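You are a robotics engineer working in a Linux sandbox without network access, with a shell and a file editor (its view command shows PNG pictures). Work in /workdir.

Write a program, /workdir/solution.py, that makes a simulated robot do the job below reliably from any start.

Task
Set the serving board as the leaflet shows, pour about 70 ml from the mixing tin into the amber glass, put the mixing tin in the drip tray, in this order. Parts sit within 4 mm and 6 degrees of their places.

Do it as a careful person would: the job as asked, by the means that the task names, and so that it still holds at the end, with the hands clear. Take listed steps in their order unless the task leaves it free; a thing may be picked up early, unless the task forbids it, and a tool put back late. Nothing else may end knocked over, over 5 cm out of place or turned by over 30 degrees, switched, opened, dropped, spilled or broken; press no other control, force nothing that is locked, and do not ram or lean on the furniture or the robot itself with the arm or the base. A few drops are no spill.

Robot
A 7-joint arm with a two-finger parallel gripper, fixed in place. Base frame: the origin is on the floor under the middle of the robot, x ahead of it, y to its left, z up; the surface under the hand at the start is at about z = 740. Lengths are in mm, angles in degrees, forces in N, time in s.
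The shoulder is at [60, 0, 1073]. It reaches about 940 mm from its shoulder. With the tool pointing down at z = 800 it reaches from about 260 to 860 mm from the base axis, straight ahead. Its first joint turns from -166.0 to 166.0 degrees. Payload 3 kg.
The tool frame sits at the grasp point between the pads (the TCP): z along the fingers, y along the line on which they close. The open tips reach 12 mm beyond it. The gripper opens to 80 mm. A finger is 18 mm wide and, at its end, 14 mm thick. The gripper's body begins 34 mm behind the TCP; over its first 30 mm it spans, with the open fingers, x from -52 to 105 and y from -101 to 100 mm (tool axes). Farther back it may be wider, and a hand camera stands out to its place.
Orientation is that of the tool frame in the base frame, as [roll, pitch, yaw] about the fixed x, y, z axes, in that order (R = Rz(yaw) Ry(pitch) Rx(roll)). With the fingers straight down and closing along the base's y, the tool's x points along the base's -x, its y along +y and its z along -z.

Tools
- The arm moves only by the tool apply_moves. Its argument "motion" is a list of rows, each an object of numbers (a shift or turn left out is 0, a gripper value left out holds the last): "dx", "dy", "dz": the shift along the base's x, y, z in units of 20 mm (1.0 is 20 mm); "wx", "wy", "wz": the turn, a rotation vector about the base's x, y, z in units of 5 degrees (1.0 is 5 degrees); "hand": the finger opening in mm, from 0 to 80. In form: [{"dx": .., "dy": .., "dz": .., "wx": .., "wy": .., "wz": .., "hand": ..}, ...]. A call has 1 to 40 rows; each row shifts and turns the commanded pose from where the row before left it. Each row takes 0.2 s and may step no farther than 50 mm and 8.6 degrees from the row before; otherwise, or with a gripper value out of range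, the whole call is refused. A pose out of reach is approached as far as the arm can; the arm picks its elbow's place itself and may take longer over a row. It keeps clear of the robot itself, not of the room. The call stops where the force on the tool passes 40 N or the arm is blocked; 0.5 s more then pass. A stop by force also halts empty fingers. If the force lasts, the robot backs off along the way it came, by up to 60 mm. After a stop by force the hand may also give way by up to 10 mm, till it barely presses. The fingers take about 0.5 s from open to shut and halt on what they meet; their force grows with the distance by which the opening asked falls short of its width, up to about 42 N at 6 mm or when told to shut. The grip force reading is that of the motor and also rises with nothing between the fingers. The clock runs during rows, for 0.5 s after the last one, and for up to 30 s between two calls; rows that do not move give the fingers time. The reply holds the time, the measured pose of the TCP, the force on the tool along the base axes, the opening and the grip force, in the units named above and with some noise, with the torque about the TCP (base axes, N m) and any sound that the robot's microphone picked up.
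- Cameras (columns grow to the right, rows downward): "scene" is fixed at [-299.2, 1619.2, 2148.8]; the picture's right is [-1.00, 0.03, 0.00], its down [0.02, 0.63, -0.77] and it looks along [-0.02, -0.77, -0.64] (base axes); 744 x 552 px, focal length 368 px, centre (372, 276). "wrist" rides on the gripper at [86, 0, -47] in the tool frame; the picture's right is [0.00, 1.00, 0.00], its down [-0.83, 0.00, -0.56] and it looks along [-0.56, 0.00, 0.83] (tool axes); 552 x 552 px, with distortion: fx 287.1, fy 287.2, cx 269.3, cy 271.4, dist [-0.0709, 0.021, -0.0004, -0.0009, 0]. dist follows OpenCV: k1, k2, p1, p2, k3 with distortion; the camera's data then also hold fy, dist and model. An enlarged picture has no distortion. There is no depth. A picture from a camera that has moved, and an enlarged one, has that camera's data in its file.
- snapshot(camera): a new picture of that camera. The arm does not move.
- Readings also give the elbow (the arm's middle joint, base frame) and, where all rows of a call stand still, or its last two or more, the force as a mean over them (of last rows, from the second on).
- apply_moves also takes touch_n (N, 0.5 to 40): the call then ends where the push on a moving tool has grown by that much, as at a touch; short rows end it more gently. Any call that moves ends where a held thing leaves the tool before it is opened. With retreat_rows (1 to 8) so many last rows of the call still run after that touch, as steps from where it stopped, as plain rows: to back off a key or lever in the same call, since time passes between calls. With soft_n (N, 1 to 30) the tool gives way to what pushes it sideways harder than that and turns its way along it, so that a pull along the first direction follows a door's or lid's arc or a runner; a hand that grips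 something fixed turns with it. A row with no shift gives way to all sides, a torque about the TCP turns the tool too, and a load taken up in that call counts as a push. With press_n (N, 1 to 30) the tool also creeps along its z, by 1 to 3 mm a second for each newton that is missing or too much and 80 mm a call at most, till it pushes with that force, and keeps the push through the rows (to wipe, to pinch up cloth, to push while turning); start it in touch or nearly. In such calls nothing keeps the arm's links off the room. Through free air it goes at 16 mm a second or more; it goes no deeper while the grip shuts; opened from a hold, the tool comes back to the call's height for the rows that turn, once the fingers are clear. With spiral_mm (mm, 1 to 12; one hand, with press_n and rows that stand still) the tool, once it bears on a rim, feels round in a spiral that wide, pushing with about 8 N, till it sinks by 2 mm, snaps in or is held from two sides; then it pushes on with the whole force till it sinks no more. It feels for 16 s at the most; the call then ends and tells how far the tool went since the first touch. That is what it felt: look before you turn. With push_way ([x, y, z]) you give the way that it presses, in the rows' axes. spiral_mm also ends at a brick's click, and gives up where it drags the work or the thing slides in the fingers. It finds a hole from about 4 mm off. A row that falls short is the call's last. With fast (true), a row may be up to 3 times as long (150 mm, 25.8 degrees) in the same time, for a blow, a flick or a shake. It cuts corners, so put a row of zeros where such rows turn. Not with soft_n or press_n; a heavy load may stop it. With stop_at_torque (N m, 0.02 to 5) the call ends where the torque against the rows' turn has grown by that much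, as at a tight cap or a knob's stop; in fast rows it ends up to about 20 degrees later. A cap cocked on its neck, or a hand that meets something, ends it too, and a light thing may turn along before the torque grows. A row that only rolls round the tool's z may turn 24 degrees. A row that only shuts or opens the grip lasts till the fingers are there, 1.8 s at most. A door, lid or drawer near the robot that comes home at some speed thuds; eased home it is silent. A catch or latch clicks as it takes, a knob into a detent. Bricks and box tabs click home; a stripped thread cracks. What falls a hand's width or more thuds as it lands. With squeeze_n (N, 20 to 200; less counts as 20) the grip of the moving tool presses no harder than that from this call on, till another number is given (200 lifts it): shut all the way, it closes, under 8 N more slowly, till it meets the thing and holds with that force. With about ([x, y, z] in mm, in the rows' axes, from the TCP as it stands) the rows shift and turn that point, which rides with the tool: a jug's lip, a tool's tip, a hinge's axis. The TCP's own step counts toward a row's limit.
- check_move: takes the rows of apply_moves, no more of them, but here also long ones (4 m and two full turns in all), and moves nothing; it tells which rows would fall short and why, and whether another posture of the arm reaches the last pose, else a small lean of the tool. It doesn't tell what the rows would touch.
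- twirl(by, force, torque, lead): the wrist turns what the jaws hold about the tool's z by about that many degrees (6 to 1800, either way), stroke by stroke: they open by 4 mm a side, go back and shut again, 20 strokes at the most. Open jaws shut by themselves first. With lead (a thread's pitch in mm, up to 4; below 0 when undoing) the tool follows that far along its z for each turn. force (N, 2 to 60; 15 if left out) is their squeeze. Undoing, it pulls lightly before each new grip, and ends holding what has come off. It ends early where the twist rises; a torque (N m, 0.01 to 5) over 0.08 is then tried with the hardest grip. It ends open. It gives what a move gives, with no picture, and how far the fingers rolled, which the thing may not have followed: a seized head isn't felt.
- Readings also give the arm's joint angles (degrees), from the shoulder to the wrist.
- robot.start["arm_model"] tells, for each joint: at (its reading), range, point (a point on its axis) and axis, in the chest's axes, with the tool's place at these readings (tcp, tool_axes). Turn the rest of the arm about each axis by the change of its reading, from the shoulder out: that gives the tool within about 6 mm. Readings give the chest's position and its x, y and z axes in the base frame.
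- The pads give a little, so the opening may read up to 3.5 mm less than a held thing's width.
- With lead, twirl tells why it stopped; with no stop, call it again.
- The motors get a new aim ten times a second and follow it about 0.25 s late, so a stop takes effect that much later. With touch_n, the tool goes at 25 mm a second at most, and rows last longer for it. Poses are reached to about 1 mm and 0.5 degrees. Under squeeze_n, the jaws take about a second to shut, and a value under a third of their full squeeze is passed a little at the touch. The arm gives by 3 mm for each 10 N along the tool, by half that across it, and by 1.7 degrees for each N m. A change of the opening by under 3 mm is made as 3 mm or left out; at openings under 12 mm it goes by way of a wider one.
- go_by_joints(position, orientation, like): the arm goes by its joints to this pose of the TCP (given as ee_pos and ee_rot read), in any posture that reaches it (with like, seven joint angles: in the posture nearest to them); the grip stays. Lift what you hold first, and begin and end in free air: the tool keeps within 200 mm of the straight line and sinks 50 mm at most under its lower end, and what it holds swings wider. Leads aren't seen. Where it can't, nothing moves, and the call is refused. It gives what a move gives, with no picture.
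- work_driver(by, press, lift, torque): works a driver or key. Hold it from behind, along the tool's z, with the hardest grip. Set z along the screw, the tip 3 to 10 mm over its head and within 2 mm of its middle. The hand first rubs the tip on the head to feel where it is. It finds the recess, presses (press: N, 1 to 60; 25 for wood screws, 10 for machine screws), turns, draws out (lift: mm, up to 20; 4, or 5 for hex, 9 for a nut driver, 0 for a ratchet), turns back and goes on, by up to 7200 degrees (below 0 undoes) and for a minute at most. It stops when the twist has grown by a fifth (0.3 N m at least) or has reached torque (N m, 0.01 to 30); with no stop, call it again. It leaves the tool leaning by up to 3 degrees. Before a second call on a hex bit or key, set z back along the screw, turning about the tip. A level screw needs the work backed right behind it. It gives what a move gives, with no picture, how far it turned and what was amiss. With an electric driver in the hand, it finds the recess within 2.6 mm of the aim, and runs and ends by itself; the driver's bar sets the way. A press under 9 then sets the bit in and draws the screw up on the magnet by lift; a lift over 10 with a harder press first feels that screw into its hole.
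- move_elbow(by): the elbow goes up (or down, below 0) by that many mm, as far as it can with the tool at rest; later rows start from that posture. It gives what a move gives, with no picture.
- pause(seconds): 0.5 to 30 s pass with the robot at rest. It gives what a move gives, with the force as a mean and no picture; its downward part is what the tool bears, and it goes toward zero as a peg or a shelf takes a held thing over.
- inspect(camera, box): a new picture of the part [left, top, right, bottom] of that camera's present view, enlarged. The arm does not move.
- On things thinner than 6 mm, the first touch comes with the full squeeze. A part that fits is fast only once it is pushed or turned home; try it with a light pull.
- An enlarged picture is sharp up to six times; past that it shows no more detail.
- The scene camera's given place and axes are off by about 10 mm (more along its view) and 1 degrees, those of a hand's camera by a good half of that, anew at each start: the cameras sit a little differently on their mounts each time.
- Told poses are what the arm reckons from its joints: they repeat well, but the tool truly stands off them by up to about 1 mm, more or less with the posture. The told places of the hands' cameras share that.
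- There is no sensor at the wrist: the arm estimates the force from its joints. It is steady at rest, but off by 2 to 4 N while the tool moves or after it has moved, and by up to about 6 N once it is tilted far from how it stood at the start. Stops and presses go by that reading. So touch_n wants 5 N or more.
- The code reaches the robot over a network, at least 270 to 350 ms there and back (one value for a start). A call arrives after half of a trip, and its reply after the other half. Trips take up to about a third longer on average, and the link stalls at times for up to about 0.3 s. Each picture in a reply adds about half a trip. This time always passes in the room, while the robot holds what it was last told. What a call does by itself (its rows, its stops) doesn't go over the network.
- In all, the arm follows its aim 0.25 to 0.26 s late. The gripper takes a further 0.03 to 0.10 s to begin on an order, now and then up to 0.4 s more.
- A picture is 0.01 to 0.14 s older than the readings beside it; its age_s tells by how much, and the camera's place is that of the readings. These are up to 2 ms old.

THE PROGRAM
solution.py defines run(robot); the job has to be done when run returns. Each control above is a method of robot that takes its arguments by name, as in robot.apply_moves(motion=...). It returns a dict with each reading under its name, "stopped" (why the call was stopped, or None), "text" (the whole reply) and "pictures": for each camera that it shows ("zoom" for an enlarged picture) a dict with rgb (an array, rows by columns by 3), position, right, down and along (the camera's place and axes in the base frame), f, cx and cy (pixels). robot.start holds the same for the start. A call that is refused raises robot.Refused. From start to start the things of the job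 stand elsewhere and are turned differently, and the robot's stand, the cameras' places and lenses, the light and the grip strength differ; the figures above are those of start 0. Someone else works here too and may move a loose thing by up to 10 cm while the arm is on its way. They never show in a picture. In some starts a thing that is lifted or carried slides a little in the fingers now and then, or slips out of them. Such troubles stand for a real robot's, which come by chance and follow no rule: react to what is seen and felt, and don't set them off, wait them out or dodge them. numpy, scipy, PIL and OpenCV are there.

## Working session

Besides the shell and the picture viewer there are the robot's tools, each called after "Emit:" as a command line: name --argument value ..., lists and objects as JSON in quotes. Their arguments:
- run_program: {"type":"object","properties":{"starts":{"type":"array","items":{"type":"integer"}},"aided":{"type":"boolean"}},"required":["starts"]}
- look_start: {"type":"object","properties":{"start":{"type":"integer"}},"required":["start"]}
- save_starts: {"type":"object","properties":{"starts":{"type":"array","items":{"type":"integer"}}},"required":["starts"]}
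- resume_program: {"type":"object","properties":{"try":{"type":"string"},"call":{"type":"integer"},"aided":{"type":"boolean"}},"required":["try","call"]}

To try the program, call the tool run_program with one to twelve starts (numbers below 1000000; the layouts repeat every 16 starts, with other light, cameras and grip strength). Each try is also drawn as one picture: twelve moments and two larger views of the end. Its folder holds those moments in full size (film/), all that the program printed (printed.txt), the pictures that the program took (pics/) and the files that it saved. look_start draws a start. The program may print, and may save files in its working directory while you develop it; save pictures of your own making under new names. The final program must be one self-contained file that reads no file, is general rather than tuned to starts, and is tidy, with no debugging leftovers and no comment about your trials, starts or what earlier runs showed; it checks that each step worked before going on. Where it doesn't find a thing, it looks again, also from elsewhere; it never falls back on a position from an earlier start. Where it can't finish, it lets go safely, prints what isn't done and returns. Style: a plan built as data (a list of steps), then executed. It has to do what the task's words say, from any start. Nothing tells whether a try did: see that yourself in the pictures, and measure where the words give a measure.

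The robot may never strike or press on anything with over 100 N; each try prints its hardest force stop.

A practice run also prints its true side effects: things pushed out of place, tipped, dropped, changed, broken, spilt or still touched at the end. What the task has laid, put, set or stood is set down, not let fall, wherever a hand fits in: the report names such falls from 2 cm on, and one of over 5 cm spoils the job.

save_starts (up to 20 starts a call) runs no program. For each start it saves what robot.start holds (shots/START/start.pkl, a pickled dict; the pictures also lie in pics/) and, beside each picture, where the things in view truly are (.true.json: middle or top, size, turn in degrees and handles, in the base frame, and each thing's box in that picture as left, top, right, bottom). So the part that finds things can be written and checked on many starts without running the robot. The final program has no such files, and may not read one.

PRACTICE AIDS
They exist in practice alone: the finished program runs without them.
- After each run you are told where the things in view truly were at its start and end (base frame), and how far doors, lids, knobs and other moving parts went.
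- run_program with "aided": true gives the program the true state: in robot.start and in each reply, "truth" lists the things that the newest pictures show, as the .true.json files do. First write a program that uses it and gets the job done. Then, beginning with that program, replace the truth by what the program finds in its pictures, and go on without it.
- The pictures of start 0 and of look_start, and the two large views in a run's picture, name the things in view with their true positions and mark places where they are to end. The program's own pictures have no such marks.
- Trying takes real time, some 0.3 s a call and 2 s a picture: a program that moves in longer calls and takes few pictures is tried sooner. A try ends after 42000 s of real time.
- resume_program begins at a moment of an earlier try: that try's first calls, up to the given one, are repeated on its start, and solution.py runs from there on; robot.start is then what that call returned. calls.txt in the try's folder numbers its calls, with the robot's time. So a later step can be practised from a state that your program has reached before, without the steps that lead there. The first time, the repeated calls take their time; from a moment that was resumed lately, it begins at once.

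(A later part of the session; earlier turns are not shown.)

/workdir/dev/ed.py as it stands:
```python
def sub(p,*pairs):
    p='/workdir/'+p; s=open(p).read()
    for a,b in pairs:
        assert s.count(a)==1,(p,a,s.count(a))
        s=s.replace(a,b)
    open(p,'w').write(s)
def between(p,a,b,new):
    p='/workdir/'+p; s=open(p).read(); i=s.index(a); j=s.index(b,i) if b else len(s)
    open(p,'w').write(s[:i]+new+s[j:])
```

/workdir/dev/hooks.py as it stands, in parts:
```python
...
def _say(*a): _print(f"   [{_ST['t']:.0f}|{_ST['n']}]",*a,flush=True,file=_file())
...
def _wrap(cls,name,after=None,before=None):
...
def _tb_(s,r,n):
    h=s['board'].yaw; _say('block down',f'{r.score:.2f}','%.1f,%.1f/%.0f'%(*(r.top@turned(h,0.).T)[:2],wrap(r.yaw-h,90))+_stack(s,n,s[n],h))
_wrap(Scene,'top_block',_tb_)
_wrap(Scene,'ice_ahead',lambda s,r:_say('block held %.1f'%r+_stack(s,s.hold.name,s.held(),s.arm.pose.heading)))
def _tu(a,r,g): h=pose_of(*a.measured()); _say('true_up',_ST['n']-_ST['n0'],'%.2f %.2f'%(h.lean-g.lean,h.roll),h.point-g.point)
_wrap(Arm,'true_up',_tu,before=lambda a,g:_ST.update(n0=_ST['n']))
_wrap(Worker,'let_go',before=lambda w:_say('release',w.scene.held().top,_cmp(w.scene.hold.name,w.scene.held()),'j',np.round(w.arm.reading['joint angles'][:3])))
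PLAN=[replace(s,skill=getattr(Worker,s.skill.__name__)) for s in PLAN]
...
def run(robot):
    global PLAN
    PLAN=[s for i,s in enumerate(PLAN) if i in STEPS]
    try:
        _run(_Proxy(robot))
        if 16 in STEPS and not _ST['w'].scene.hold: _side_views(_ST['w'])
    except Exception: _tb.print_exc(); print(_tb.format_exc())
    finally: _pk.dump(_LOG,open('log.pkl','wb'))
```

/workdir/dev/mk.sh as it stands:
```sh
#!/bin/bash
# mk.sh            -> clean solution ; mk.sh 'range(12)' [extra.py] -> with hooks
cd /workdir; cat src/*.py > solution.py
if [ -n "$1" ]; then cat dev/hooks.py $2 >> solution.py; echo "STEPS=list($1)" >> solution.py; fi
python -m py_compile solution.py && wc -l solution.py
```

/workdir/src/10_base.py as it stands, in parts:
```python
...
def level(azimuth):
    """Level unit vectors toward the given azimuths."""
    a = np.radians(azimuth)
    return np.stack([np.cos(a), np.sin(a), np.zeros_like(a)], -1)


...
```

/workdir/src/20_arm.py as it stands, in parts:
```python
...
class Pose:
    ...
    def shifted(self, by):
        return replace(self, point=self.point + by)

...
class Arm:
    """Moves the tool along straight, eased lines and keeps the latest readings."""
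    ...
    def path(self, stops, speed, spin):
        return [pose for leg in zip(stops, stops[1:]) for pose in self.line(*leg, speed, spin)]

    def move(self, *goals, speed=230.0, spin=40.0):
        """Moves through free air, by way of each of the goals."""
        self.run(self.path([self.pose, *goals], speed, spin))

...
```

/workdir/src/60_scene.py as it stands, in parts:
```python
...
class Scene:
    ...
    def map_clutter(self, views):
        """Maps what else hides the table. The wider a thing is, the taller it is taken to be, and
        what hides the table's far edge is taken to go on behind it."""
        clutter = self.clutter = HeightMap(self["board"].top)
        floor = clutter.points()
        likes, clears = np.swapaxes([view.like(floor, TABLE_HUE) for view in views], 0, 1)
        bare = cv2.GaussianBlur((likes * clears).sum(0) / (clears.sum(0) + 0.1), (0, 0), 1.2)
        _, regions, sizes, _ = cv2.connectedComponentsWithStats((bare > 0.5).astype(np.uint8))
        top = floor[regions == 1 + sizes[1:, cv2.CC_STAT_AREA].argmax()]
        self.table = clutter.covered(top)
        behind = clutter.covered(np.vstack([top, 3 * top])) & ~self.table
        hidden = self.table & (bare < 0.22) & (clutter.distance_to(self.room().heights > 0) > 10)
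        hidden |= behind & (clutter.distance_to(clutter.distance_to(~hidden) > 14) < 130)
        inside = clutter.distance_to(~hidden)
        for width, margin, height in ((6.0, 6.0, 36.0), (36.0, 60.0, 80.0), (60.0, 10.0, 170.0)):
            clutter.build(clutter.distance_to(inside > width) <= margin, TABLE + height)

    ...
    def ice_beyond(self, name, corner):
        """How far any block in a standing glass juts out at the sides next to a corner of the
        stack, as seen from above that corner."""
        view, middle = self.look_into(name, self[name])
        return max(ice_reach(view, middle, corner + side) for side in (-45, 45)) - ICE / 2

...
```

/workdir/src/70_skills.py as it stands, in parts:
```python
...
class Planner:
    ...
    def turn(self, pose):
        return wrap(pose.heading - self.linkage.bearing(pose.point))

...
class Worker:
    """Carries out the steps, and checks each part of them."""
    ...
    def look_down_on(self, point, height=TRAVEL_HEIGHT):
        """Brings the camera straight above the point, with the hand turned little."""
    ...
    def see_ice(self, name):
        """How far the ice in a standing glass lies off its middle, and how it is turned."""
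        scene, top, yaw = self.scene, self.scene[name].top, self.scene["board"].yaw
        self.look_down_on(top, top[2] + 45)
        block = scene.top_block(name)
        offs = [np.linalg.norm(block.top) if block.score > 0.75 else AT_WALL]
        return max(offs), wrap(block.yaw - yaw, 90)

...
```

View /workdir/dev/v.png

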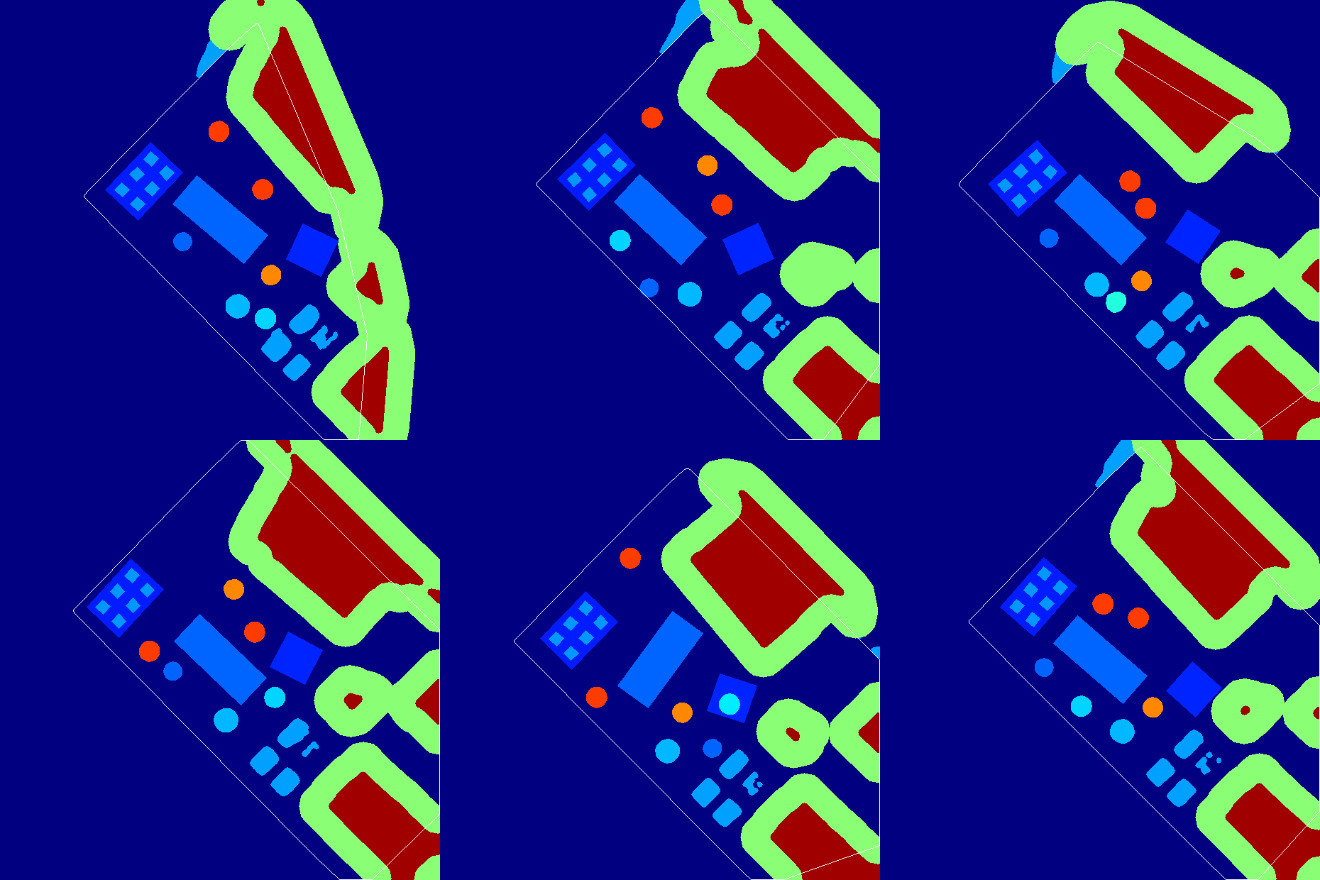

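```bash
cd /workdir && cat > /tmp/e3.py <<'EOF'
import sys; sys.path.insert(0,'/workdir/dev')
from ed import *
sub('src/60_scene.py',("> 14) < 130)","> 14) < 160)"))
between('dev/hooks.py','def _tu(','_wrap(Worker,\'let_go\'','''_wrap(Scene,'ice_beyond',lambda s,r,n,c:_say('beyond %.0f %.1f'%(c-s['board'].yaw,r)))
_wrap(Worker,'jerk',before=lambda w,p,s:_say('jerk %.1f'%s))
_wrap(Worker,'rock',before=lambda w,p,n:_say('rock',n,'turn %.0f'%w.planner.turn(p)))
''')
sub('dev/hooks.py',("if 16 in STEPS and not _ST['w'].scene.hold:","if 16 in STEPS and not _ST['w'].scene.hold and 'amber glass' in _ST['w'].scene.things:"))
EOF
python /tmp/e3.py; cat > dev/force_ice.py <<'EOF'
_g0=Arm.grip; _rng=np.random.default_rng(int(_tm.time()*1000)%2**31)
def _bad(a,o,**k):
    if _ST['tag']=='drop' and _rng.random()<0.6:
        g=a.pose; off=level(_rng.uniform(0,360))*_rng.uniform(2.5,4.5); a.move(replace(g.shifted(off),heading=g.heading+_rng.choice([0,0,1])*_rng.uniform(-30,30)))
    _g0(a,o,**k)
Arm.grip=_bad
def _corners(w,r,name):
    s=w.scene; top,yaw=s[name].top,s['board'].yaw
    for c in (45,225):
        w.planner.tried.clear(); w.look_down_on(top+17.*2**.5*level(yaw+c),top[2]+45); s.ice_beyond(name,yaw+c)
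    w.planner.tried.clear()
_wrap(Worker,'see_ice',_corners)
_ri=Worker.right_ice
def _right(w,step):
    if w.scene.ice_in[step.onto]<3: w.see_ice(step.onto)
    else: _ri(w,step)
PLAN=[replace(s,skill=_right) if s.skill is _ri else s for s in PLAN]
EOF
dev/mk.sh 'range(14)' dev/force_ice.py
```

```text
1929 solution.py
```

Emit:
run_program --starts '[0,2,4,5,7,8,26,45]' --aided true

```text
start 0: the program ran to its end; ended at 621 s after 346 calls; force stops 0; side effects: none; picture: runs/039_start0/film.png
truly, at the start (base frame, mm): serving board middle [634.0, 179.0, 752.0], turned -86.0 degrees; amber glass middle [755.0, 392.0, 810.0], turned -177.0 degrees; soda glass middle [752.0, 201.0, 810.0], turned -73.0 degrees; ice block middle [478.0, 461.0, 758.0], turned -104.0 degrees; ice block middle [463.0, 403.0, 758.0], turned -104.0 degrees; ice block middle [536.0, 447.0, 758.0], turned -104.0 degrees; ice block middle [522.0, 389.0, 758.0], turned -104.0 degrees; ice block middle [594.0, 433.0, 758.0], turned -104.0 degrees; ice block middle [580.0, 374.0, 758.0], turned -104.0 degrees; cone strainer middle [482.0, -71.0, 758.0], turned 7.0 degrees; garnish lime middle [449.0, 139.0, 752.0], turned 168.0 degrees; mixing tin middle [564.0, -85.0, 803.0], turned 4.0 degrees; serve drips top [797.0, 37.0, 744.0], turned 173.0 degrees
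truly, at the end (base frame, mm): serving board middle [634.0, 179.0, 752.0], turned -86.0 degrees; amber glass middle [645.0, 160.0, 822.0], turned -68.0 degrees; soda glass middle [639.0, 260.0, 822.0], turned -159.0 degrees; ice block middle [639.0, 260.0, 836.0], turned -86.0 degrees; cone strainer middle [482.0, -71.0, 758.0], turned 7.0 degrees; garnish lime middle [449.0, 139.0, 752.0], turned 168.0 degrees; mixing tin middle [564.0, -85.0, 803.0], turned 4.0 degrees; ice tray middle [529.0, 418.0, 744.0], turned -104.0 degrees; leaflet middle [973.0, 175.0, 873.0], turned -89.0 degrees; strainer rest middle [472.0, -7.0, 760.0], turned -67.0 degrees

start 2: the program ran to its end; ended at 661 s after 379 calls; force stops 0; side effects: none; picture: runs/039_start2/film.png
truly, at the start (base frame, mm): serving board middle [214.0, 567.0, 752.0], turned -45.0 degrees; amber glass middle [316.0, 664.0, 810.0], turned 50.0 degrees; soda glass middle [122.0, 471.0, 810.0], turned 77.0 degrees; ice block middle [-36.0, 683.0, 758.0], turned -38.0 degrees; ice block middle [11.0, 647.0, 758.0], turned -38.0 degrees; ice block middle [0.0, 731.0, 758.0], turned -38.0 degrees; ice block middle [48.0, 694.0, 758.0], turned -38.0 degrees; ice block middle [37.0, 778.0, 758.0], turned -38.0 degrees; ice block middle [84.0, 742.0, 758.0], turned -38.0 degrees; cone strainer middle [325.0, 411.0, 762.0], turned -140.0 degrees; garnish lime middle [403.0, 595.0, 752.0], turned 105.0 degrees; mixing tin middle [382.0, 341.0, 803.0], turned -48.0 degrees; serve drips top [431.0, 443.0, 744.0], turned 46.0 degrees
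truly, at the end (base frame, mm): serving board middle [214.0, 567.0, 752.0], turned -45.0 degrees; amber glass middle [235.0, 560.0, 822.0], turned -171.0 degrees; soda glass middle [164.0, 630.0, 822.0], turned 62.0 degrees; ice block middle [166.0, 629.0, 807.0], turned -135.0 degrees; ice block middle [166.0, 629.0, 778.0], turned -45.0 degrees; ice block middle [166.0, 630.0, 836.0], turned -44.0 degrees; cone strainer middle [325.0, 411.0, 762.0], turned -140.0 degrees; garnish lime middle [403.0, 595.0, 752.0], turned 105.0 degrees; mixing tin middle [382.0, 341.0, 803.0], turned -48.0 degrees; serve drips top [431.0, 443.0, 744.0], turned 46.0 degrees; ice tray middle [24.0, 712.0, 744.0], turned -38.0 degrees; leaflet middle [451.0, 801.0, 873.0], turned -40.0 degrees; strainer rest middle [276.0, 346.0, 760.0], turned -45.0 degrees

start 4: the program ran to its end; ended at 552 s after 334 calls; force stops 0; side effects: none; picture: runs/039_start4/film.png
truly, at the start (base frame, mm): serving board middle [297.0, 540.0, 752.0], turned -45.0 degrees; amber glass middle [463.0, 549.0, 810.0], turned -3.0 degrees; soda glass middle [395.0, 636.0, 810.0], turned -95.0 degrees; ice block middle [78.0, 663.0, 758.0], turned -44.0 degrees; ice block middle [121.0, 621.0, 758.0], turned -44.0 degrees; ice block middle [119.0, 706.0, 758.0], turned -44.0 degrees; ice block middle [162.0, 665.0, 758.0], turned -44.0 degrees; ice block middle [161.0, 749.0, 758.0], turned -44.0 degrees; ice block middle [204.0, 708.0, 758.0], turned -44.0 degrees; cone strainer middle [521.0, 467.0, 762.0], turned 103.0 degrees; garnish lime middle [274.0, 368.0, 752.0], turned -37.0 degrees; mixing tin middle [216.0, 442.0, 803.0], turned 130.0 degrees; serve drips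 top [587.0, 433.0, 744.0], turned 144.0 degrees
truly, at the end (base frame, mm): serving board middle [297.0, 540.0, 752.0], turned -45.0 degrees; amber glass middle [319.0, 533.0, 822.0], turned -78.0 degrees; soda glass middle [247.0, 603.0, 822.0], turned 175.0 degrees; ice block middle [248.0, 603.0, 778.0], turned -131.0 degrees; ice block middle [249.0, 603.0, 807.0], turned -41.0 degrees; ice block middle [248.0, 604.0, 836.0], turned -41.0 degrees; garnish lime middle [274.0, 368.0, 752.0], turned -37.0 degrees; mixing tin middle [216.0, 442.0, 803.0], turned 130.0 degrees; ice tray middle [141.0, 685.0, 744.0], turned -44.0 degrees; leaflet middle [491.0, 827.0, 873.0], turned -51.0 degrees; strainer rest middle [382.0, 311.0, 760.0], turned -45.0 degrees

start 5: the program ran to its end; ended at 1037 s after 536 calls; force stops 0; side effects: none; picture: runs/039_start5/film.png
truly, at the start (base frame, mm): serving board middle [263.0, 641.0, 752.0], turned -42.0 degrees; amber glass middle [361.0, 737.0, 810.0], turned 19.0 degrees; soda glass middle [181.0, 568.0, 810.0], turned 33.0 degrees; ice block middle [21.0, 766.0, 758.0], turned -51.0 degrees; ice block middle [59.0, 719.0, 758.0], turned -51.0 degrees; ice block middle [68.0, 803.0, 758.0], turned -51.0 degrees; ice block middle [106.0, 757.0, 758.0], turned -51.0 degrees; ice block middle [115.0, 841.0, 758.0], turned -51.0 degrees; ice block middle [152.0, 794.0, 758.0], turned -51.0 degrees; cone strainer middle [449.0, 425.0, 762.0], turned -78.0 degrees; garnish lime middle [257.0, 479.0, 752.0], turned -52.0 degrees; mixing tin middle [440.0, 550.0, 803.0], turned 73.0 degrees; serve drips top [519.0, 648.0, 744.0], turned -45.0 degrees
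truly, at the end (base frame, mm): serving board middle [263.0, 641.0, 752.0], turned -42.0 degrees; amber glass middle [285.0, 635.0, 822.0], turned 94.0 degrees; soda glass middle [209.0, 703.0, 822.0], turned 124.0 degrees; ice block middle [209.0, 703.0, 778.0], turned -39.0 degrees; ice block middle [285.0, 634.0, 836.0], turned 45.0 degrees; ice block middle [210.0, 704.0, 807.0], turned 52.0 degrees; ice block middle [210.0, 705.0, 836.0], turned 140.0 degrees; cone strainer middle [449.0, 425.0, 762.0], turned -78.0 degrees; garnish lime middle [257.0, 479.0, 752.0], turned -52.0 degrees; serve drips top [519.0, 648.0, 744.0], turned -45.0 degrees; ice tray middle [87.0, 780.0, 744.0], turned -51.0 degrees; strainer rest middle [346.0, 417.0, 760.0], turned -45.0 degrees; drip tray middle [519.0, 648.0, 746.0], turned -45.0 degrees
[276|147] Trouble with ice block 3 into the amber glass: the ice block 2 is not where it was.
[480|241] Trouble with a square stack of 3 in the amber glass: the amber glass does not go down to its place.
[852|439] Trouble with ice block 3 into the soda glass: the hand has no room to set the ice block 0 down.
[876|451] Trouble with ice block 3 into the soda glass: the ice block 0 has shifted.

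start 7: the program ran to its end; ended at 637 s after 384 calls; force stops 0; side effects: none; picture: runs/039_start7/film.png
truly, at the start (base frame, mm): serving board middle [307.0, 477.0, 752.0], turned -45.0 degrees; amber glass middle [358.0, 640.0, 810.0], turned 65.0 degrees; soda glass middle [209.0, 409.0, 810.0], turned -72.0 degrees; ice block middle [71.0, 580.0, 758.0], turned -45.0 degrees; ice block middle [113.0, 537.0, 758.0], turned -45.0 degrees; ice block middle [113.0, 622.0, 758.0], turned -45.0 degrees; ice block middle [156.0, 580.0, 758.0], turned -45.0 degrees; ice block middle [156.0, 665.0, 758.0], turned -45.0 degrees; ice block middle [198.0, 622.0, 758.0], turned -45.0 degrees; cone strainer middle [604.0, 387.0, 762.0], turned -120.0 degrees; garnish lime middle [402.0, 527.0, 752.0], turned -49.0 degrees; mixing tin middle [495.0, 304.0, 803.0], turned -42.0 degrees; serve drips top [595.0, 419.0, 744.0], turned 140.0 degrees
truly, at the end (base frame, mm): serving board middle [307.0, 477.0, 752.0], turned -45.0 degrees; amber glass middle [329.0, 469.0, 822.0], turned 33.0 degrees; soda glass middle [259.0, 541.0, 822.0], turned -81.0 degrees; ice block middle [259.0, 541.0, 778.0], turned 49.0 degrees; ice block middle [259.0, 541.0, 807.0], turned -131.0 degrees; ice block middle [259.0, 541.0, 836.0], turned -41.0 degrees; garnish lime middle [402.0, 527.0, 752.0], turned -49.0 degrees; mixing tin middle [495.0, 304.0, 803.0], turned -42.0 degrees; ice tray middle [134.0, 601.0, 744.0], turned -45.0 degrees; leaflet middle [550.0, 739.0, 873.0], turned -48.0 degrees; strainer rest middle [382.0, 240.0, 760.0], turned -45.0 degrees

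start 8: the program ran to its end; ended at 688 s after 380 calls; force stops 0; side effects: none; picture: runs/039_start8/film.png
truly, at the start (base frame, mm): serving board middle [255.0, 449.0, 752.0], turned -136.0 degrees; amber glass middle [535.0, 513.0, 810.0], turned -137.0 degrees; soda glass middle [312.0, 745.0, 810.0], turned -158.0 degrees; ice block middle [57.0, 527.0, 758.0], turned -53.0 degrees; ice block middle [93.0, 479.0, 758.0], turned -53.0 degrees; ice block middle [105.0, 563.0, 758.0], turned -53.0 degrees; ice block middle [141.0, 515.0, 758.0], turned -53.0 degrees; ice block middle [154.0, 599.0, 758.0], turned -53.0 degrees; ice block middle [189.0, 550.0, 758.0], turned -53.0 degrees; cone strainer middle [376.0, 611.0, 762.0], turned 33.0 degrees; garnish lime middle [386.0, 388.0, 752.0], turned -152.0 degrees; mixing tin middle [455.0, 317.0, 803.0], turned 93.0 degrees; serve drips top [599.0, 403.0, 744.0], turned -43.0 degrees
truly, at the end (base frame, mm): serving board middle [255.0, 449.0, 752.0], turned -136.0 degrees; amber glass middle [249.0, 429.0, 822.0], turned -5.0 degrees; soda glass middle [319.0, 497.0, 822.0], turned 70.0 degrees; ice block middle [319.0, 502.0, 778.0], turned -106.0 degrees; ice block middle [319.0, 501.0, 807.0], turned 167.0 degrees; ice block middle [320.0, 498.0, 836.0], turned -137.0 degrees; cone strainer middle [376.0, 611.0, 762.0], turned 33.0 degrees; garnish lime middle [386.0, 388.0, 752.0], turned -152.0 degrees; mixing tin middle [455.0, 317.0, 803.0], turned 93.0 degrees; serve drips top [599.0, 403.0, 744.0], turned -43.0 degrees; leaflet middle [549.0, 728.0, 873.0], turned -46.0 degrees; ice tray middle [123.0, 539.0, 744.0], turned -53.0 degrees; drip tray middle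 [599.0, 403.0, 746.0], turned -43.0 degrees; strainer rest middle [382.0, 241.0, 760.0], turned -45.0 degrees; bitters box middle [566.0, 205.0, 756.0], turned -45.0 degrees

start 26: the program ran to its end; ended at 1147 s after 604 calls; force stops 0; side effects: none; picture: runs/039_start26/film.png
truly, at the start (base frame, mm): serving board middle [397.0, 463.0, 752.0], turned 54.0 degrees; amber glass middle [217.0, 357.0, 810.0], turned 171.0 degrees; soda glass middle [312.0, 750.0, 810.0], turned -113.0 degrees; ice block middle [103.0, 523.0, 758.0], turned -44.0 degrees; ice block middle [146.0, 481.0, 758.0], turned -44.0 degrees; ice block middle [145.0, 566.0, 758.0], turned -44.0 degrees; ice block middle [188.0, 525.0, 758.0], turned -44.0 degrees; ice block middle [186.0, 610.0, 758.0], turned -44.0 degrees; ice block middle [229.0, 568.0, 758.0], turned -44.0 degrees; cone strainer middle [592.0, 338.0, 766.0], turned -72.0 degrees; garnish lime middle [544.0, 213.0, 752.0], turned -96.0 degrees; mixing tin middle [458.0, 314.0, 803.0], turned -51.0 degrees; serve drips top [599.0, 355.0, 744.0], turned -18.0 degrees
truly, at the end (base frame, mm): serving board middle [397.0, 463.0, 752.0], turned 54.0 degrees; amber glass middle [400.0, 484.0, 822.0], turned -165.0 degrees; soda glass middle [341.0, 404.0, 822.0], turned -139.0 degrees; ice block middle [341.0, 403.0, 807.0], turned 140.0 degrees; ice block middle [341.0, 403.0, 836.0], turned 141.0 degrees; ice block middle [400.0, 482.0, 836.0], turned -129.0 degrees; ice block middle [342.0, 403.0, 778.0], turned 140.0 degrees; cone strainer middle [592.0, 338.0, 766.0], turned -72.0 degrees; garnish lime middle [544.0, 213.0, 752.0], turned -96.0 degrees; mixing tin middle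 [458.0, 314.0, 803.0], turned -51.0 degrees; serve drips top [599.0, 355.0, 744.0], turned -18.0 degrees; ice tray middle [166.0, 545.0, 744.0], turned -44.0 degrees; strainer rest middle [417.0, 205.0, 760.0], turned -45.0 degrees; drip tray middle [599.0, 355.0, 746.0], turned -18.0 degrees; leaflet middle [618.0, 644.0, 873.0], turned -50.0 degrees; bitters box middle [601.0, 170.0, 756.0], turned -45.0 degrees
[98|44] Trouble with the soda glass in the end recess: the board is not where it should be.
[615|328] Trouble with ice block 2 into the soda glass: the ice block 3 is not where it was.

start 45: the program ran to its end; ended at 681 s after 393 calls; force stops 0; side effects: none; picture: runs/039_start45/film.png
truly, at the start (base frame, mm): serving board middle [334.0, 556.0, 752.0], turned -40.0 degrees; amber glass middle [454.0, 641.0, 810.0], turned -117.0 degrees; soda glass middle [330.0, 804.0, 810.0], turned 54.0 degrees; ice block middle [56.0, 640.0, 758.0], turned -43.0 degrees; ice block middle [100.0, 599.0, 758.0], turned -43.0 degrees; ice block middle [96.0, 684.0, 758.0], turned -43.0 degrees; ice block middle [140.0, 643.0, 758.0], turned -43.0 degrees; ice block middle [137.0, 728.0, 758.0], turned -43.0 degrees; ice block middle [181.0, 687.0, 758.0], turned -43.0 degrees; cone strainer middle [460.0, 276.0, 762.0], turned 34.0 degrees; garnish lime middle [227.0, 493.0, 752.0], turned -39.0 degrees; mixing tin middle [475.0, 399.0, 803.0], turned -5.0 degrees; serve drips top [592.0, 469.0, 744.0], turned 155.0 degrees
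truly, at the end (base frame, mm): serving board middle [334.0, 556.0, 752.0], turned -40.0 degrees; amber glass middle [355.0, 551.0, 822.0], turned 25.0 degrees; soda glass middle [279.0, 614.0, 822.0], turned -164.0 degrees; ice block middle [279.0, 614.0, 778.0], turned -132.0 degrees; ice block middle [354.0, 550.0, 836.0], turned -39.0 degrees; ice block middle [279.0, 614.0, 807.0], turned -42.0 degrees; ice block middle [279.0, 614.0, 836.0], turned -41.0 degrees; cone strainer middle [460.0, 276.0, 762.0], turned 34.0 degrees; garnish lime middle [227.0, 493.0, 752.0], turned -39.0 degrees; mixing tin middle [475.0, 399.0, 803.0], turned -5.0 degrees; serve drips top [592.0, 469.0, 744.0], turned 155.0 degrees; ice tray middle [118.0, 663.0, 744.0], turned -43.0 degrees; leaflet middle [565.0, 799.0, 873.0], turned -49.0 degrees; strainer rest middle [382.0, 311.0, 760.0], turned -45.0 degrees
```

```bash
cd /workdir; for k in 0 2 4 5 7 8 26 45; do echo "== $k"; grep -E "block down|beyond|rock|jerk|block held|\] ice |Trouble|stays" runs/039_start$k/trace.txt | sed -E 's/^ +\[[0-9]+\|/[/; s/block held/H/; s/block down/D/' | tr '\n' ' ' | sed -E 's/\[[0-9]+\] (jerk|beyond|H)/\1/g; s/(\[[0-9]+\] (D|rock|ice))/\n\1/g'; echo; done
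```

```text
== 0

[115] D 1.03 3.6,0.8/-1 true 3,1/0 beyond 45 3.8 beyond 225 -0.5 
[150] D 1.28 0.9,6.0/-3 true 3,1/0 1,6/-3 beyond 45 6.8 beyond 225 -0.2 
[186] D 1.23 -2.6,6.2/-3 true 3,1/0 1,7/-2 -3,6/-2 beyond 45 6.5 beyond 225 4.0 
[210] rock 5 turn 90 H 6.8 true 8,-0/-1 8,-0/-3 8,-0/-3 jerk -40.5 H 5.5 true 6,-1/-1 6,-1/-3 6,-2/-3 jerk -41.2 H -3.2 true -2,-0/-1 -3,-1/-3 -4,-2/-4 jerk 32.5 H -3.0 true -2,-0/-1 -2,-0/-3 -2,-1/-4 jerk 33.4 H 0.2 true -0,-1/-1 -0,-1/-3 -1,-2/-4 
[242] D 1.17 0.0,0.5/-3 true 0,1/-1 0,1/-3 0,1/-4 beyond 45 2.0 beyond 225 0.5 
[248] ice [([0.1, 1.0, 14.0], -4, 0), ([0.1, 1.0, -44.0], -1, 0), ([0.1, 1.0, -15.0], -3, 0)] 
[277] D 1.35 2.6,1.8/1 true 3,2/0 beyond 45 2.8 beyond 225 -1.2 
[309] D 1.22 0.1,2.0/-1 true 2,2/0 0,2/-1 beyond 45 2.5 beyond 225 0.8 
[340] D 1.09 -0.9,1.1/1 true 2,2/0 0,2/-1 0,0/0 beyond 45 3.0 beyond 225 0.8 
[346] ice [([2.1, 1.9, -44.0], 0, 0), ([0.1, 2.0, -15.0], -1, 0), ([0.0, 0.0, 14.0], 0, 0)] 
== 2

[106] D 1.25 0.0,-0.7/2 true 0,0/0 beyond 45 0.8 beyond 225 4.8 
[138] D 1.11 2.1,2.1/4 true -1,-1/0 2,2/3 beyond 45 2.8 beyond 225 1.0 
[170] D 1.32 -7.4,-1.1/-8 true 4,-1/1 6,3/3 -7,-1/-8 beyond 45 -0.8 beyond 225 7.5 
[192] rock 5 turn 90 H 8.0 true 8,0/-3 8,0/-2 8,0/-1 jerk -40.5 H 0.8 true 0,-1/-3 0,-1/-2 0,-1/-1 
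[217] D 1.41 -0.7,-0.0/0 true 0,0/-3 0,0/-2 0,0/0 beyond 45 1.5 beyond 225 3.8 
[223] ice [([0.0, 0.0, 14.0], 0, 0), ([0.0, 0.0, -15.0], -2, 0), ([0.0, 0.0, -44.0], -3, 0)] 
[251] D 1.39 2.1,-3.5/0 true 3,-3/0 beyond 45 2.5 beyond 225 3.8 
[286] D 1.18 -2.5,-1.8/4 true 1,-3/1 -2,-2/3 beyond 45 1.8 beyond 225 3.0 
[321] D 1.19 -0.0,4.2/0 true 1,-3/1 -3,-0/3 -0,4/0 beyond 45 4.5 beyond 225 1.8 
[344] rock 5 turn -90 H 8.2 true 8,0/0 8,0/0 8,1/1 jerk -40.5 H 2.5 true 2,0/0 2,0/0 3,0/1 jerk -33.9 H -2.0 true -2,1/0 -2,1/0 -2,1/1 jerk 31.8 H 0.8 true 2,0/-1 2,0/0 2,0/1 
[373] D 1.18 1.8,1.1/-0 true 2,1/-0 2,1/-0 1,1/1 beyond 45 2.0 beyond 225 1.0 
[379] ice [([2.1, 0.7, -15.0], 0, 0), ([2.1, 0.7, -44.0], 0, 0), ([1.4, 1.4, 14.0], 1, 0)] 
== 4

[105] D 1.09 0.0,-2.1/0 true 0,-1/0 beyond 45 0.5 beyond 225 2.8 
[140] D 1.19 0.7,-1.4/0 true 0,-1/0 1,-1/0 beyond 45 1.2 beyond 225 2.2 
[176] D 1.05 -1.1,-1.1/0 true 0,-1/0 1,0/0 -1,-1/0 beyond 45 1.8 beyond 225 2.2 
[182] ice [([1.4, 0.0, -15.0], 0, 0), ([0.0, -1.4, -44.0], 0, 0), ([-0.7, -0.7, 14.0], 0, 0)] 
[208] D 1.31 -1.8,3.2/2 true -1,4/0 beyond 45 3.8 beyond 225 2.8 
[245] D 1.18 -0.4,6.0/-12 true -1,4/0 -0,6/-11 beyond 45 11.5 beyond 225 4.2 
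[277] D 1.01 1.8,-3.2/-2 true -1,4/0 1,6/-12 1,-3/0 beyond 45 1.0 beyond 225 3.0 
[299] rock 5 turn -90 H 7.8 true 8,0/5 8,0/5 8,0/5 jerk -40.5 H 1.8 true 3,1/5 3,1/5 2,2/5 jerk -32.4 H -1.8 true -1,2/5 -1,2/5 -2,3/5 jerk 31.4 H 0.2 true 2,2/4 2,2/5 1,1/5 
[328] D 1.04 0.0,1.4/4 true 1,1/4 1,1/4 0,1/4 beyond 45 1.8 beyond 225 1.2 
[334] ice [([0.7, 0.7, -44.0], 4, 0), ([1.4, 1.4, -15.0], 4, 0), ([0.0, 1.4, 14.0], 4, 0)] 
== 5

[105] D 1.05 -1.9,4.3/1 true -2,5/0 beyond 45 5.0 beyond 225 5.0 
[136] D 1.17 -3.8,2.0/-19 true -1,4/0 -3,2/-18 beyond 45 4.8 beyond 225 1.0 Trouble with ice block 3 into the amber glass: the ice block 2 is not where it was. 
[195] D 1.14 7.5,0.7/13 true -2,5/0 -5,1/-18 7,1/12 beyond 45 9.5 beyond 225 3.5 
[219] rock 5 turn 90 H 7.8 true 9,-0/1 9,-0/-3 9,-0/3 jerk -40.5 H 3.2 true 4,1/0 3,1/-3 4,1/3 jerk -35.4 H 0.8 true 2,-0/-5 1,0/-8 2,1/-2 Trouble with a square stack of 3 in the amber glass: the amber glass does not go down to its place. 
[296] D 1.20 4.5,-2.7/-43 true -1,-2/-45 2,-1/43 5,-4/-43 beyond 45 10.5 beyond 225 9.2 
[320] rock 5 turn 90 H 7.5 true 8,-1/-3 8,-1/-3 8,-1/-3 jerk -40.5 H 4.5 true 4,-1/-3 4,-1/-3 4,-1/-3 jerk -37.8 H -0.8 true -1,-0/-3 -1,-0/-3 -1,-0/-3 
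[348] D 1.16 1.4,-0.8/-3 true 0,0/-3 1,-0/-3 1,-1/-3 beyond 45 1.2 beyond 225 2.5 
[354] ice [([1.4, -0.1, -15.0], -3, 0), ([0.0, 0.0, -44.0], -3, 0), ([0.7, -0.7, 14.0], -3, 0)] 
[382] D 1.18 -3.5,0.9/1 true -4,2/0 beyond 45 2.8 beyond 225 3.2 
[417] D 1.08 -6.8,-2.1/1 true -4,0/0 -7,-2/0 beyond 45 1.2 beyond 225 7.0 Trouble with ice block 3 into the soda glass: the hand has no room to set the ice block 0 down. Trouble with ice block 3 into the soda glass: the ice block 0 has shifted. 
[478] D 1.05 -5.3,-0.1/11 true -4,0/0 -6,-2/1 -6,0/10 beyond 45 2.8 beyond 225 -5.2 
[499] rock 5 turn -90 H 7.5 true 7,-1/3 7,-1/4 8,-0/2 jerk -40.5 H 6.8 true 7,0/3 8,1/4 8,1/2 jerk -42.2 H -1.5 true -1,1/3 -1,1/4 -0,1/2 jerk 31.1 H 0.8 true -1,-0/3 1,0/4 2,0/2 
[530] D 1.07 -0.3,1.8/1 true 0,0/3 0,1/4 -1,2/2 beyond 45 2.2 beyond 225 1.2 
[536] ice [([0.0, 0.0, -44.0], 3, 0), ([0.1, 1.4, -15.0], 4, 0), ([-0.6, 2.2, 14.0], 2, 0)] 
== 7

[107] D 1.05 3.2,1.1/0 true 3,1/-1 beyond 45 3.5 beyond 225 -0.5 
[141] D 1.15 0.0,-3.5/-2 true 3,1/-1 0,-3/-1 beyond 45 3.8 beyond 225 4.0 
[176] D 1.17 -1.1,5.3/2 true 3,1/-1 -1,-3/-1 -1,6/1 beyond 45 5.0 beyond 225 1.5 
[200] rock 5 turn 90 H 8.2 true 8,0/-2 8,0/-3 8,0/-1 jerk -40.5 H 4.5 true 4,0/-2 4,0/-3 4,0/-1 jerk -37.8 H -3.8 true -3,-1/-2 -3,-1/-3 -3,-1/-1 jerk 34.2 H 1.8 true 2,-1/-2 2,-1/-2 2,-1/-1 jerk -31.9 H 1.0 true 1,-0/-2 1,-0/-2 1,-0/-1 
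[234] D 1.08 -1.1,0.3/-1 true -1,-0/-2 -1,-0/-3 -1,-0/-1 beyond 45 1.5 beyond 225 1.2 
[240] ice [([-1.4, -0.0, 14.0], -1, 0), ([-1.4, -0.0, -15.0], -3, 0), ([-1.4, -0.0, -44.0], -2, 0)] 
[268] D 1.29 1.4,-2.8/-1 true 1,-4/-1 beyond 45 1.8 beyond 225 6.2 
[299] D 1.26 1.7,6.7/1 true 1,-4/-0 2,6/1 beyond 45 2.2 beyond 225 -1.0 
[333] D 0.94 4.2,0.0/19 true 1,-4/-0 2,1/2 4,-1/20 beyond 45 2.8 beyond 225 6.2 
[355] rock 5 turn -90 H 8.2 true 9,-0/4 8,1/5 8,1/5 jerk -40.5 H 0.8 true 0,0/4 -0,1/5 -0,1/5 
[378] D 0.91 0.3,1.1/4 true 0,0/4 0,0/4 0,0/4 beyond 45 1.5 beyond 225 0.8 
[384] ice [([0.0, 0.0, -44.0], 4, 0), ([0.0, 0.0, -15.0], 4, 0), ([0.0, 0.0, 14.0], 4, 0)] 
== 8

[114] D 1.11 2.8,4.3/21 true 3,4/22 beyond 45 11.8 beyond 225 11.5 
[147] D 1.27 -1.2,6.0/-1 true 2,4/23 -2,6/-0 beyond 45 9.8 beyond 225 4.0 
[182] D 1.31 -2.2,5.6/-3 true 5,-1/22 -0,4/-2 -3,6/-4 beyond 45 6.2 beyond 225 3.2 
[204] rock 5 turn -90 H 7.8 true 7,1/7 8,0/-2 8,0/-0 jerk -40.5 H 0.2 true 1,1/7 1,1/-2 1,1/-0 
[228] D 1.20 -0.7,-0.7/-1 true 1,-1/6 0,0/-3 0,0/-1 beyond 45 1.2 beyond 225 2.5 
[234] ice [([0.0, 0.0, 14.0], -1, 0), ([0.0, 0.0, -15.0], -3, 0), ([0.7, -0.7, -44.0], 6, 0)] 
[262] D 1.19 -3.5,-1.5/1 true -4,-1/-0 beyond 45 0.0 beyond 225 3.8 
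[295] D 1.11 -0.2,-6.0/9 true -4,-1/-0 0,-6/9 beyond 45 1.2 beyond 225 6.0 
[326] D 0.98 4.5,5.4/-33 true -6,-2/-1 2,-6/8 5,5/-32 beyond 45 -1.2 beyond 225 6.0 
[349] rock 5 turn 90 H 8.8 true 6,-3/30 7,-2/33 8,-0/-0 jerk -40.5 H -1.2 true -4,-3/30 -4,-2/33 -1,0/-0 
[374] D 0.94 -1.8,0.3/-1 true -3,-4/30 -3,-3/33 -1,-0/-1 beyond 45 0.8 beyond 225 1.2 
[380] ice [([-3.5, -3.6, -44.0], 30, 0), ([-2.8, -2.9, -15.0], 33, 0), ([-1.4, -0.0, 14.0], -1, 0)] 
== 26
Trouble with the soda glass in the end recess: the board is not where it should be. 
[157] D 0.96 3.2,-2.6/-1 true 3,-3/0 beyond 45 3.8 beyond 225 3.0 
[189] D 1.15 5.5,-1.6/1 true 3,-3/0 6,-2/0 beyond 45 6.0 beyond 225 5.2 
[221] D 1.31 -5.2,-1.3/-27 true 3,-3/0 5,-1/0 -5,-1/-27 beyond 45 5.0 beyond 225 -1.0 
[244] rock 5 turn 90 H 8.0 true 8,-1/-3 8,-1/-2 8,-1/-3 jerk -40.5 H 3.5 true 4,0/-3 4,0/-3 4,0/-3 jerk -35.9 H -3.2 true -4,-0/-3 -4,-0/-3 -4,-0/-3 jerk 33.5 H 4.2 true 3,1/-2 3,1/-2 3,1/-2 jerk -35.1 H -2.0 true -1,0/-3 -1,0/-2 -1,0/-3 jerk 29.4 H 2.5 true 3,1/-3 3,1/-2 3,1/-2 jerk -31.5 H 1.8 true 2,1/-3 2,1/-2 2,1/-3 jerk -31.4 H 1.0 true 2,1/-3 2,1/-2 1,1/-3 
[287] D 1.24 -1.6,-1.2/-3 true -2,-1/-3 -2,-1/-3 -2,-1/-3 beyond 45 1.5 beyond 225 3.0 
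[293] ice [([-1.6, -1.2, -15.0], -3, 0), ([-1.6, -1.2, -44.0], -3, 0), ([-1.6, -1.2, 14.0], -3, 0)] 
[317] D 0.95 7.4,-0.8/-1 true 7,-1/0 beyond 45 7.2 beyond 225 1.5 Trouble with ice block 2 into the soda glass: the ice block 3 is not where it was. 
[379] D 1.13 5.3,-0.4/-27 true 8,-0/0 6,-1/-27 beyond 45 -4.5 beyond 225 12.0 
[415] D 1.06 -5.9,1.2/-3 true 8,-0/0 3,-0/-28 -6,2/-2 beyond 45 1.8 beyond 225 6.5 
[436] rock 5 turn 90 H 9.0 true 7,0/6 8,-1/-2 8,-1/-2 jerk -40.5 H -3.0 true -5,-1/6 -5,-2/-2 -5,-2/-2 jerk 33.3 H 2.8 true 1,-2/6 2,-2/-2 2,-2/-2 jerk -31.0 H 1.8 true 1,-2/6 2,-2/-2 2,-2/-2 jerk -30.5 H 1.5 true 1,-2/6 2,-2/-2 2,-2/-2 jerk -30.9 H -3.2 true -2,-2/6 -3,-2/-2 -3,-2/-2 jerk 32.2 H -1.5 true -2,-2/6 -2,-3/-2 -2,-3/-2 jerk 30.7 H 0.0 true -2,-1/6 -1,-2/-2 -1,-2/-2 
[480] D 1.12 -3.5,0.5/-3 true -3,1/5 -4,1/-3 -4,1/-2 beyond 45 1.2 beyond 225 3.5 
[504] rock 5 turn 90 H 8.0 true 8,-1/-2 8,-1/-3 8,-1/-3 jerk -40.5 H 5.5 true 6,-1/-2 6,-1/-3 6,-1/-3 jerk -39.8 H -3.0 true -2,-2/-2 -2,-2/-3 -2,-2/-3 jerk 33.2 H 3.8 true 4,-1/-2 4,-1/-3 4,-1/-3 jerk -35.6 H 2.0 true 1,-0/-2 1,-0/-3 1,-0/-3 jerk -34.3 H 2.5 true 1,-1/-2 1,-1/-3 0,0/-3 jerk -36.4 H 0.2 true 1,-2/-2 -2,-1/-3 -2,-1/-3 
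[543] D 1.06 -2.2,2.1/-3 true -1,-1/0 -1,2/-1 -2,2/-2 beyond 45 2.5 beyond 225 2.0 
[565] rock 5 turn 90 H 9.0 true 9,-0/-4 9,-0/-4 9,-0/-2 jerk -40.5 H -3.0 true -2,-0/-4 -2,-0/-4 -3,-1/-2 jerk 33.3 H 4.2 true 4,-1/-3 5,-0/-4 4,-1/-2 jerk -33.1 H 3.8 true 4,0/-3 4,0/-4 4,0/-2 jerk -34.4 H 0.8 true 1,-0/-3 1,-1/-4 1,-1/-2 
[598] D 0.94 -1.1,-0.2/-3 true -0,-1/-4 -1,-1/-4 -1,-1/-3 beyond 45 1.8 beyond 225 4.2 
[604] ice [([-0.8, -0.6, -15.0], -4, 0), ([-0.8, -0.6, 14.0], -3, 0), ([-0.2, -1.4, -44.0], -4, 0)] 
== 45

[110] D 1.26 2.1,3.7/-1 true 2,4/-0 beyond 45 4.0 beyond 225 -1.8 
[144] D 1.19 2.8,-0.2/-1 true 2,4/-0 3,-0/-0 beyond 45 3.8 beyond 225 1.5 
[175] D 1.45 4.4,-2.2/-3 true 2,4/-0 3,-1/-1 4,-2/-2 beyond 45 4.8 beyond 225 4.5 
[199] rock 5 turn 90 H 7.2 true 7,-1/-1 8,-0/1 8,-0/0 jerk -40.5 H -5.2 true -5,-1/0 -5,-1/1 -5,-1/1 jerk 36.0 H -4.5 true -4,-1/0 -4,-1/1 -4,-1/1 jerk 37.3 H 2.0 true 2,1/0 3,1/1 3,1/1 jerk -29.3 H 1.8 true 1,-0/0 2,0/1 2,1/1 jerk -30.1 H 0.0 true 1,0/0 1,0/1 1,0/1 
[234] D 1.24 -1.2,-1.0/1 true -1,-1/-0 -0,-1/1 -0,-1/1 beyond 45 0.8 beyond 225 1.8 
[240] ice [([-0.8, -0.6, -44.0], 0, 0), ([-0.1, -1.4, -15.0], 1, 0), ([-0.1, -1.4, 14.0], 1, 0)] 
[270] D 1.40 1.2,1.0/1 true 2,1/-0 beyond 45 2.0 beyond 225 0.2 
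[304] D 1.21 3.1,2.6/-1 true 2,1/-0 4,2/-0 beyond 45 4.0 beyond 225 0.2 
[339] D 1.07 -1.2,6.8/-5 true 1,-2/1 5,0/-0 -0,6/-3 beyond 45 7.2 beyond 225 -0.5 
[362] rock 5 turn -90 H 8.0 true 9,-0/-2 9,-0/-1 9,-0/-0 jerk -40.5 H 0.0 true 0,0/-2 0,-1/-1 0,0/-0 
[387] D 1.02 0.0,0.0/1 true 0,0/-2 0,0/-2 0,0/-1 beyond 45 1.2 beyond 225 1.5 
[393] ice [([0.0, 0.0, -44.0], -2, 0), ([0.0, 0.0, -15.0], -2, 0), ([0.0, 0.0, 14.0], -1, 0)] 
```

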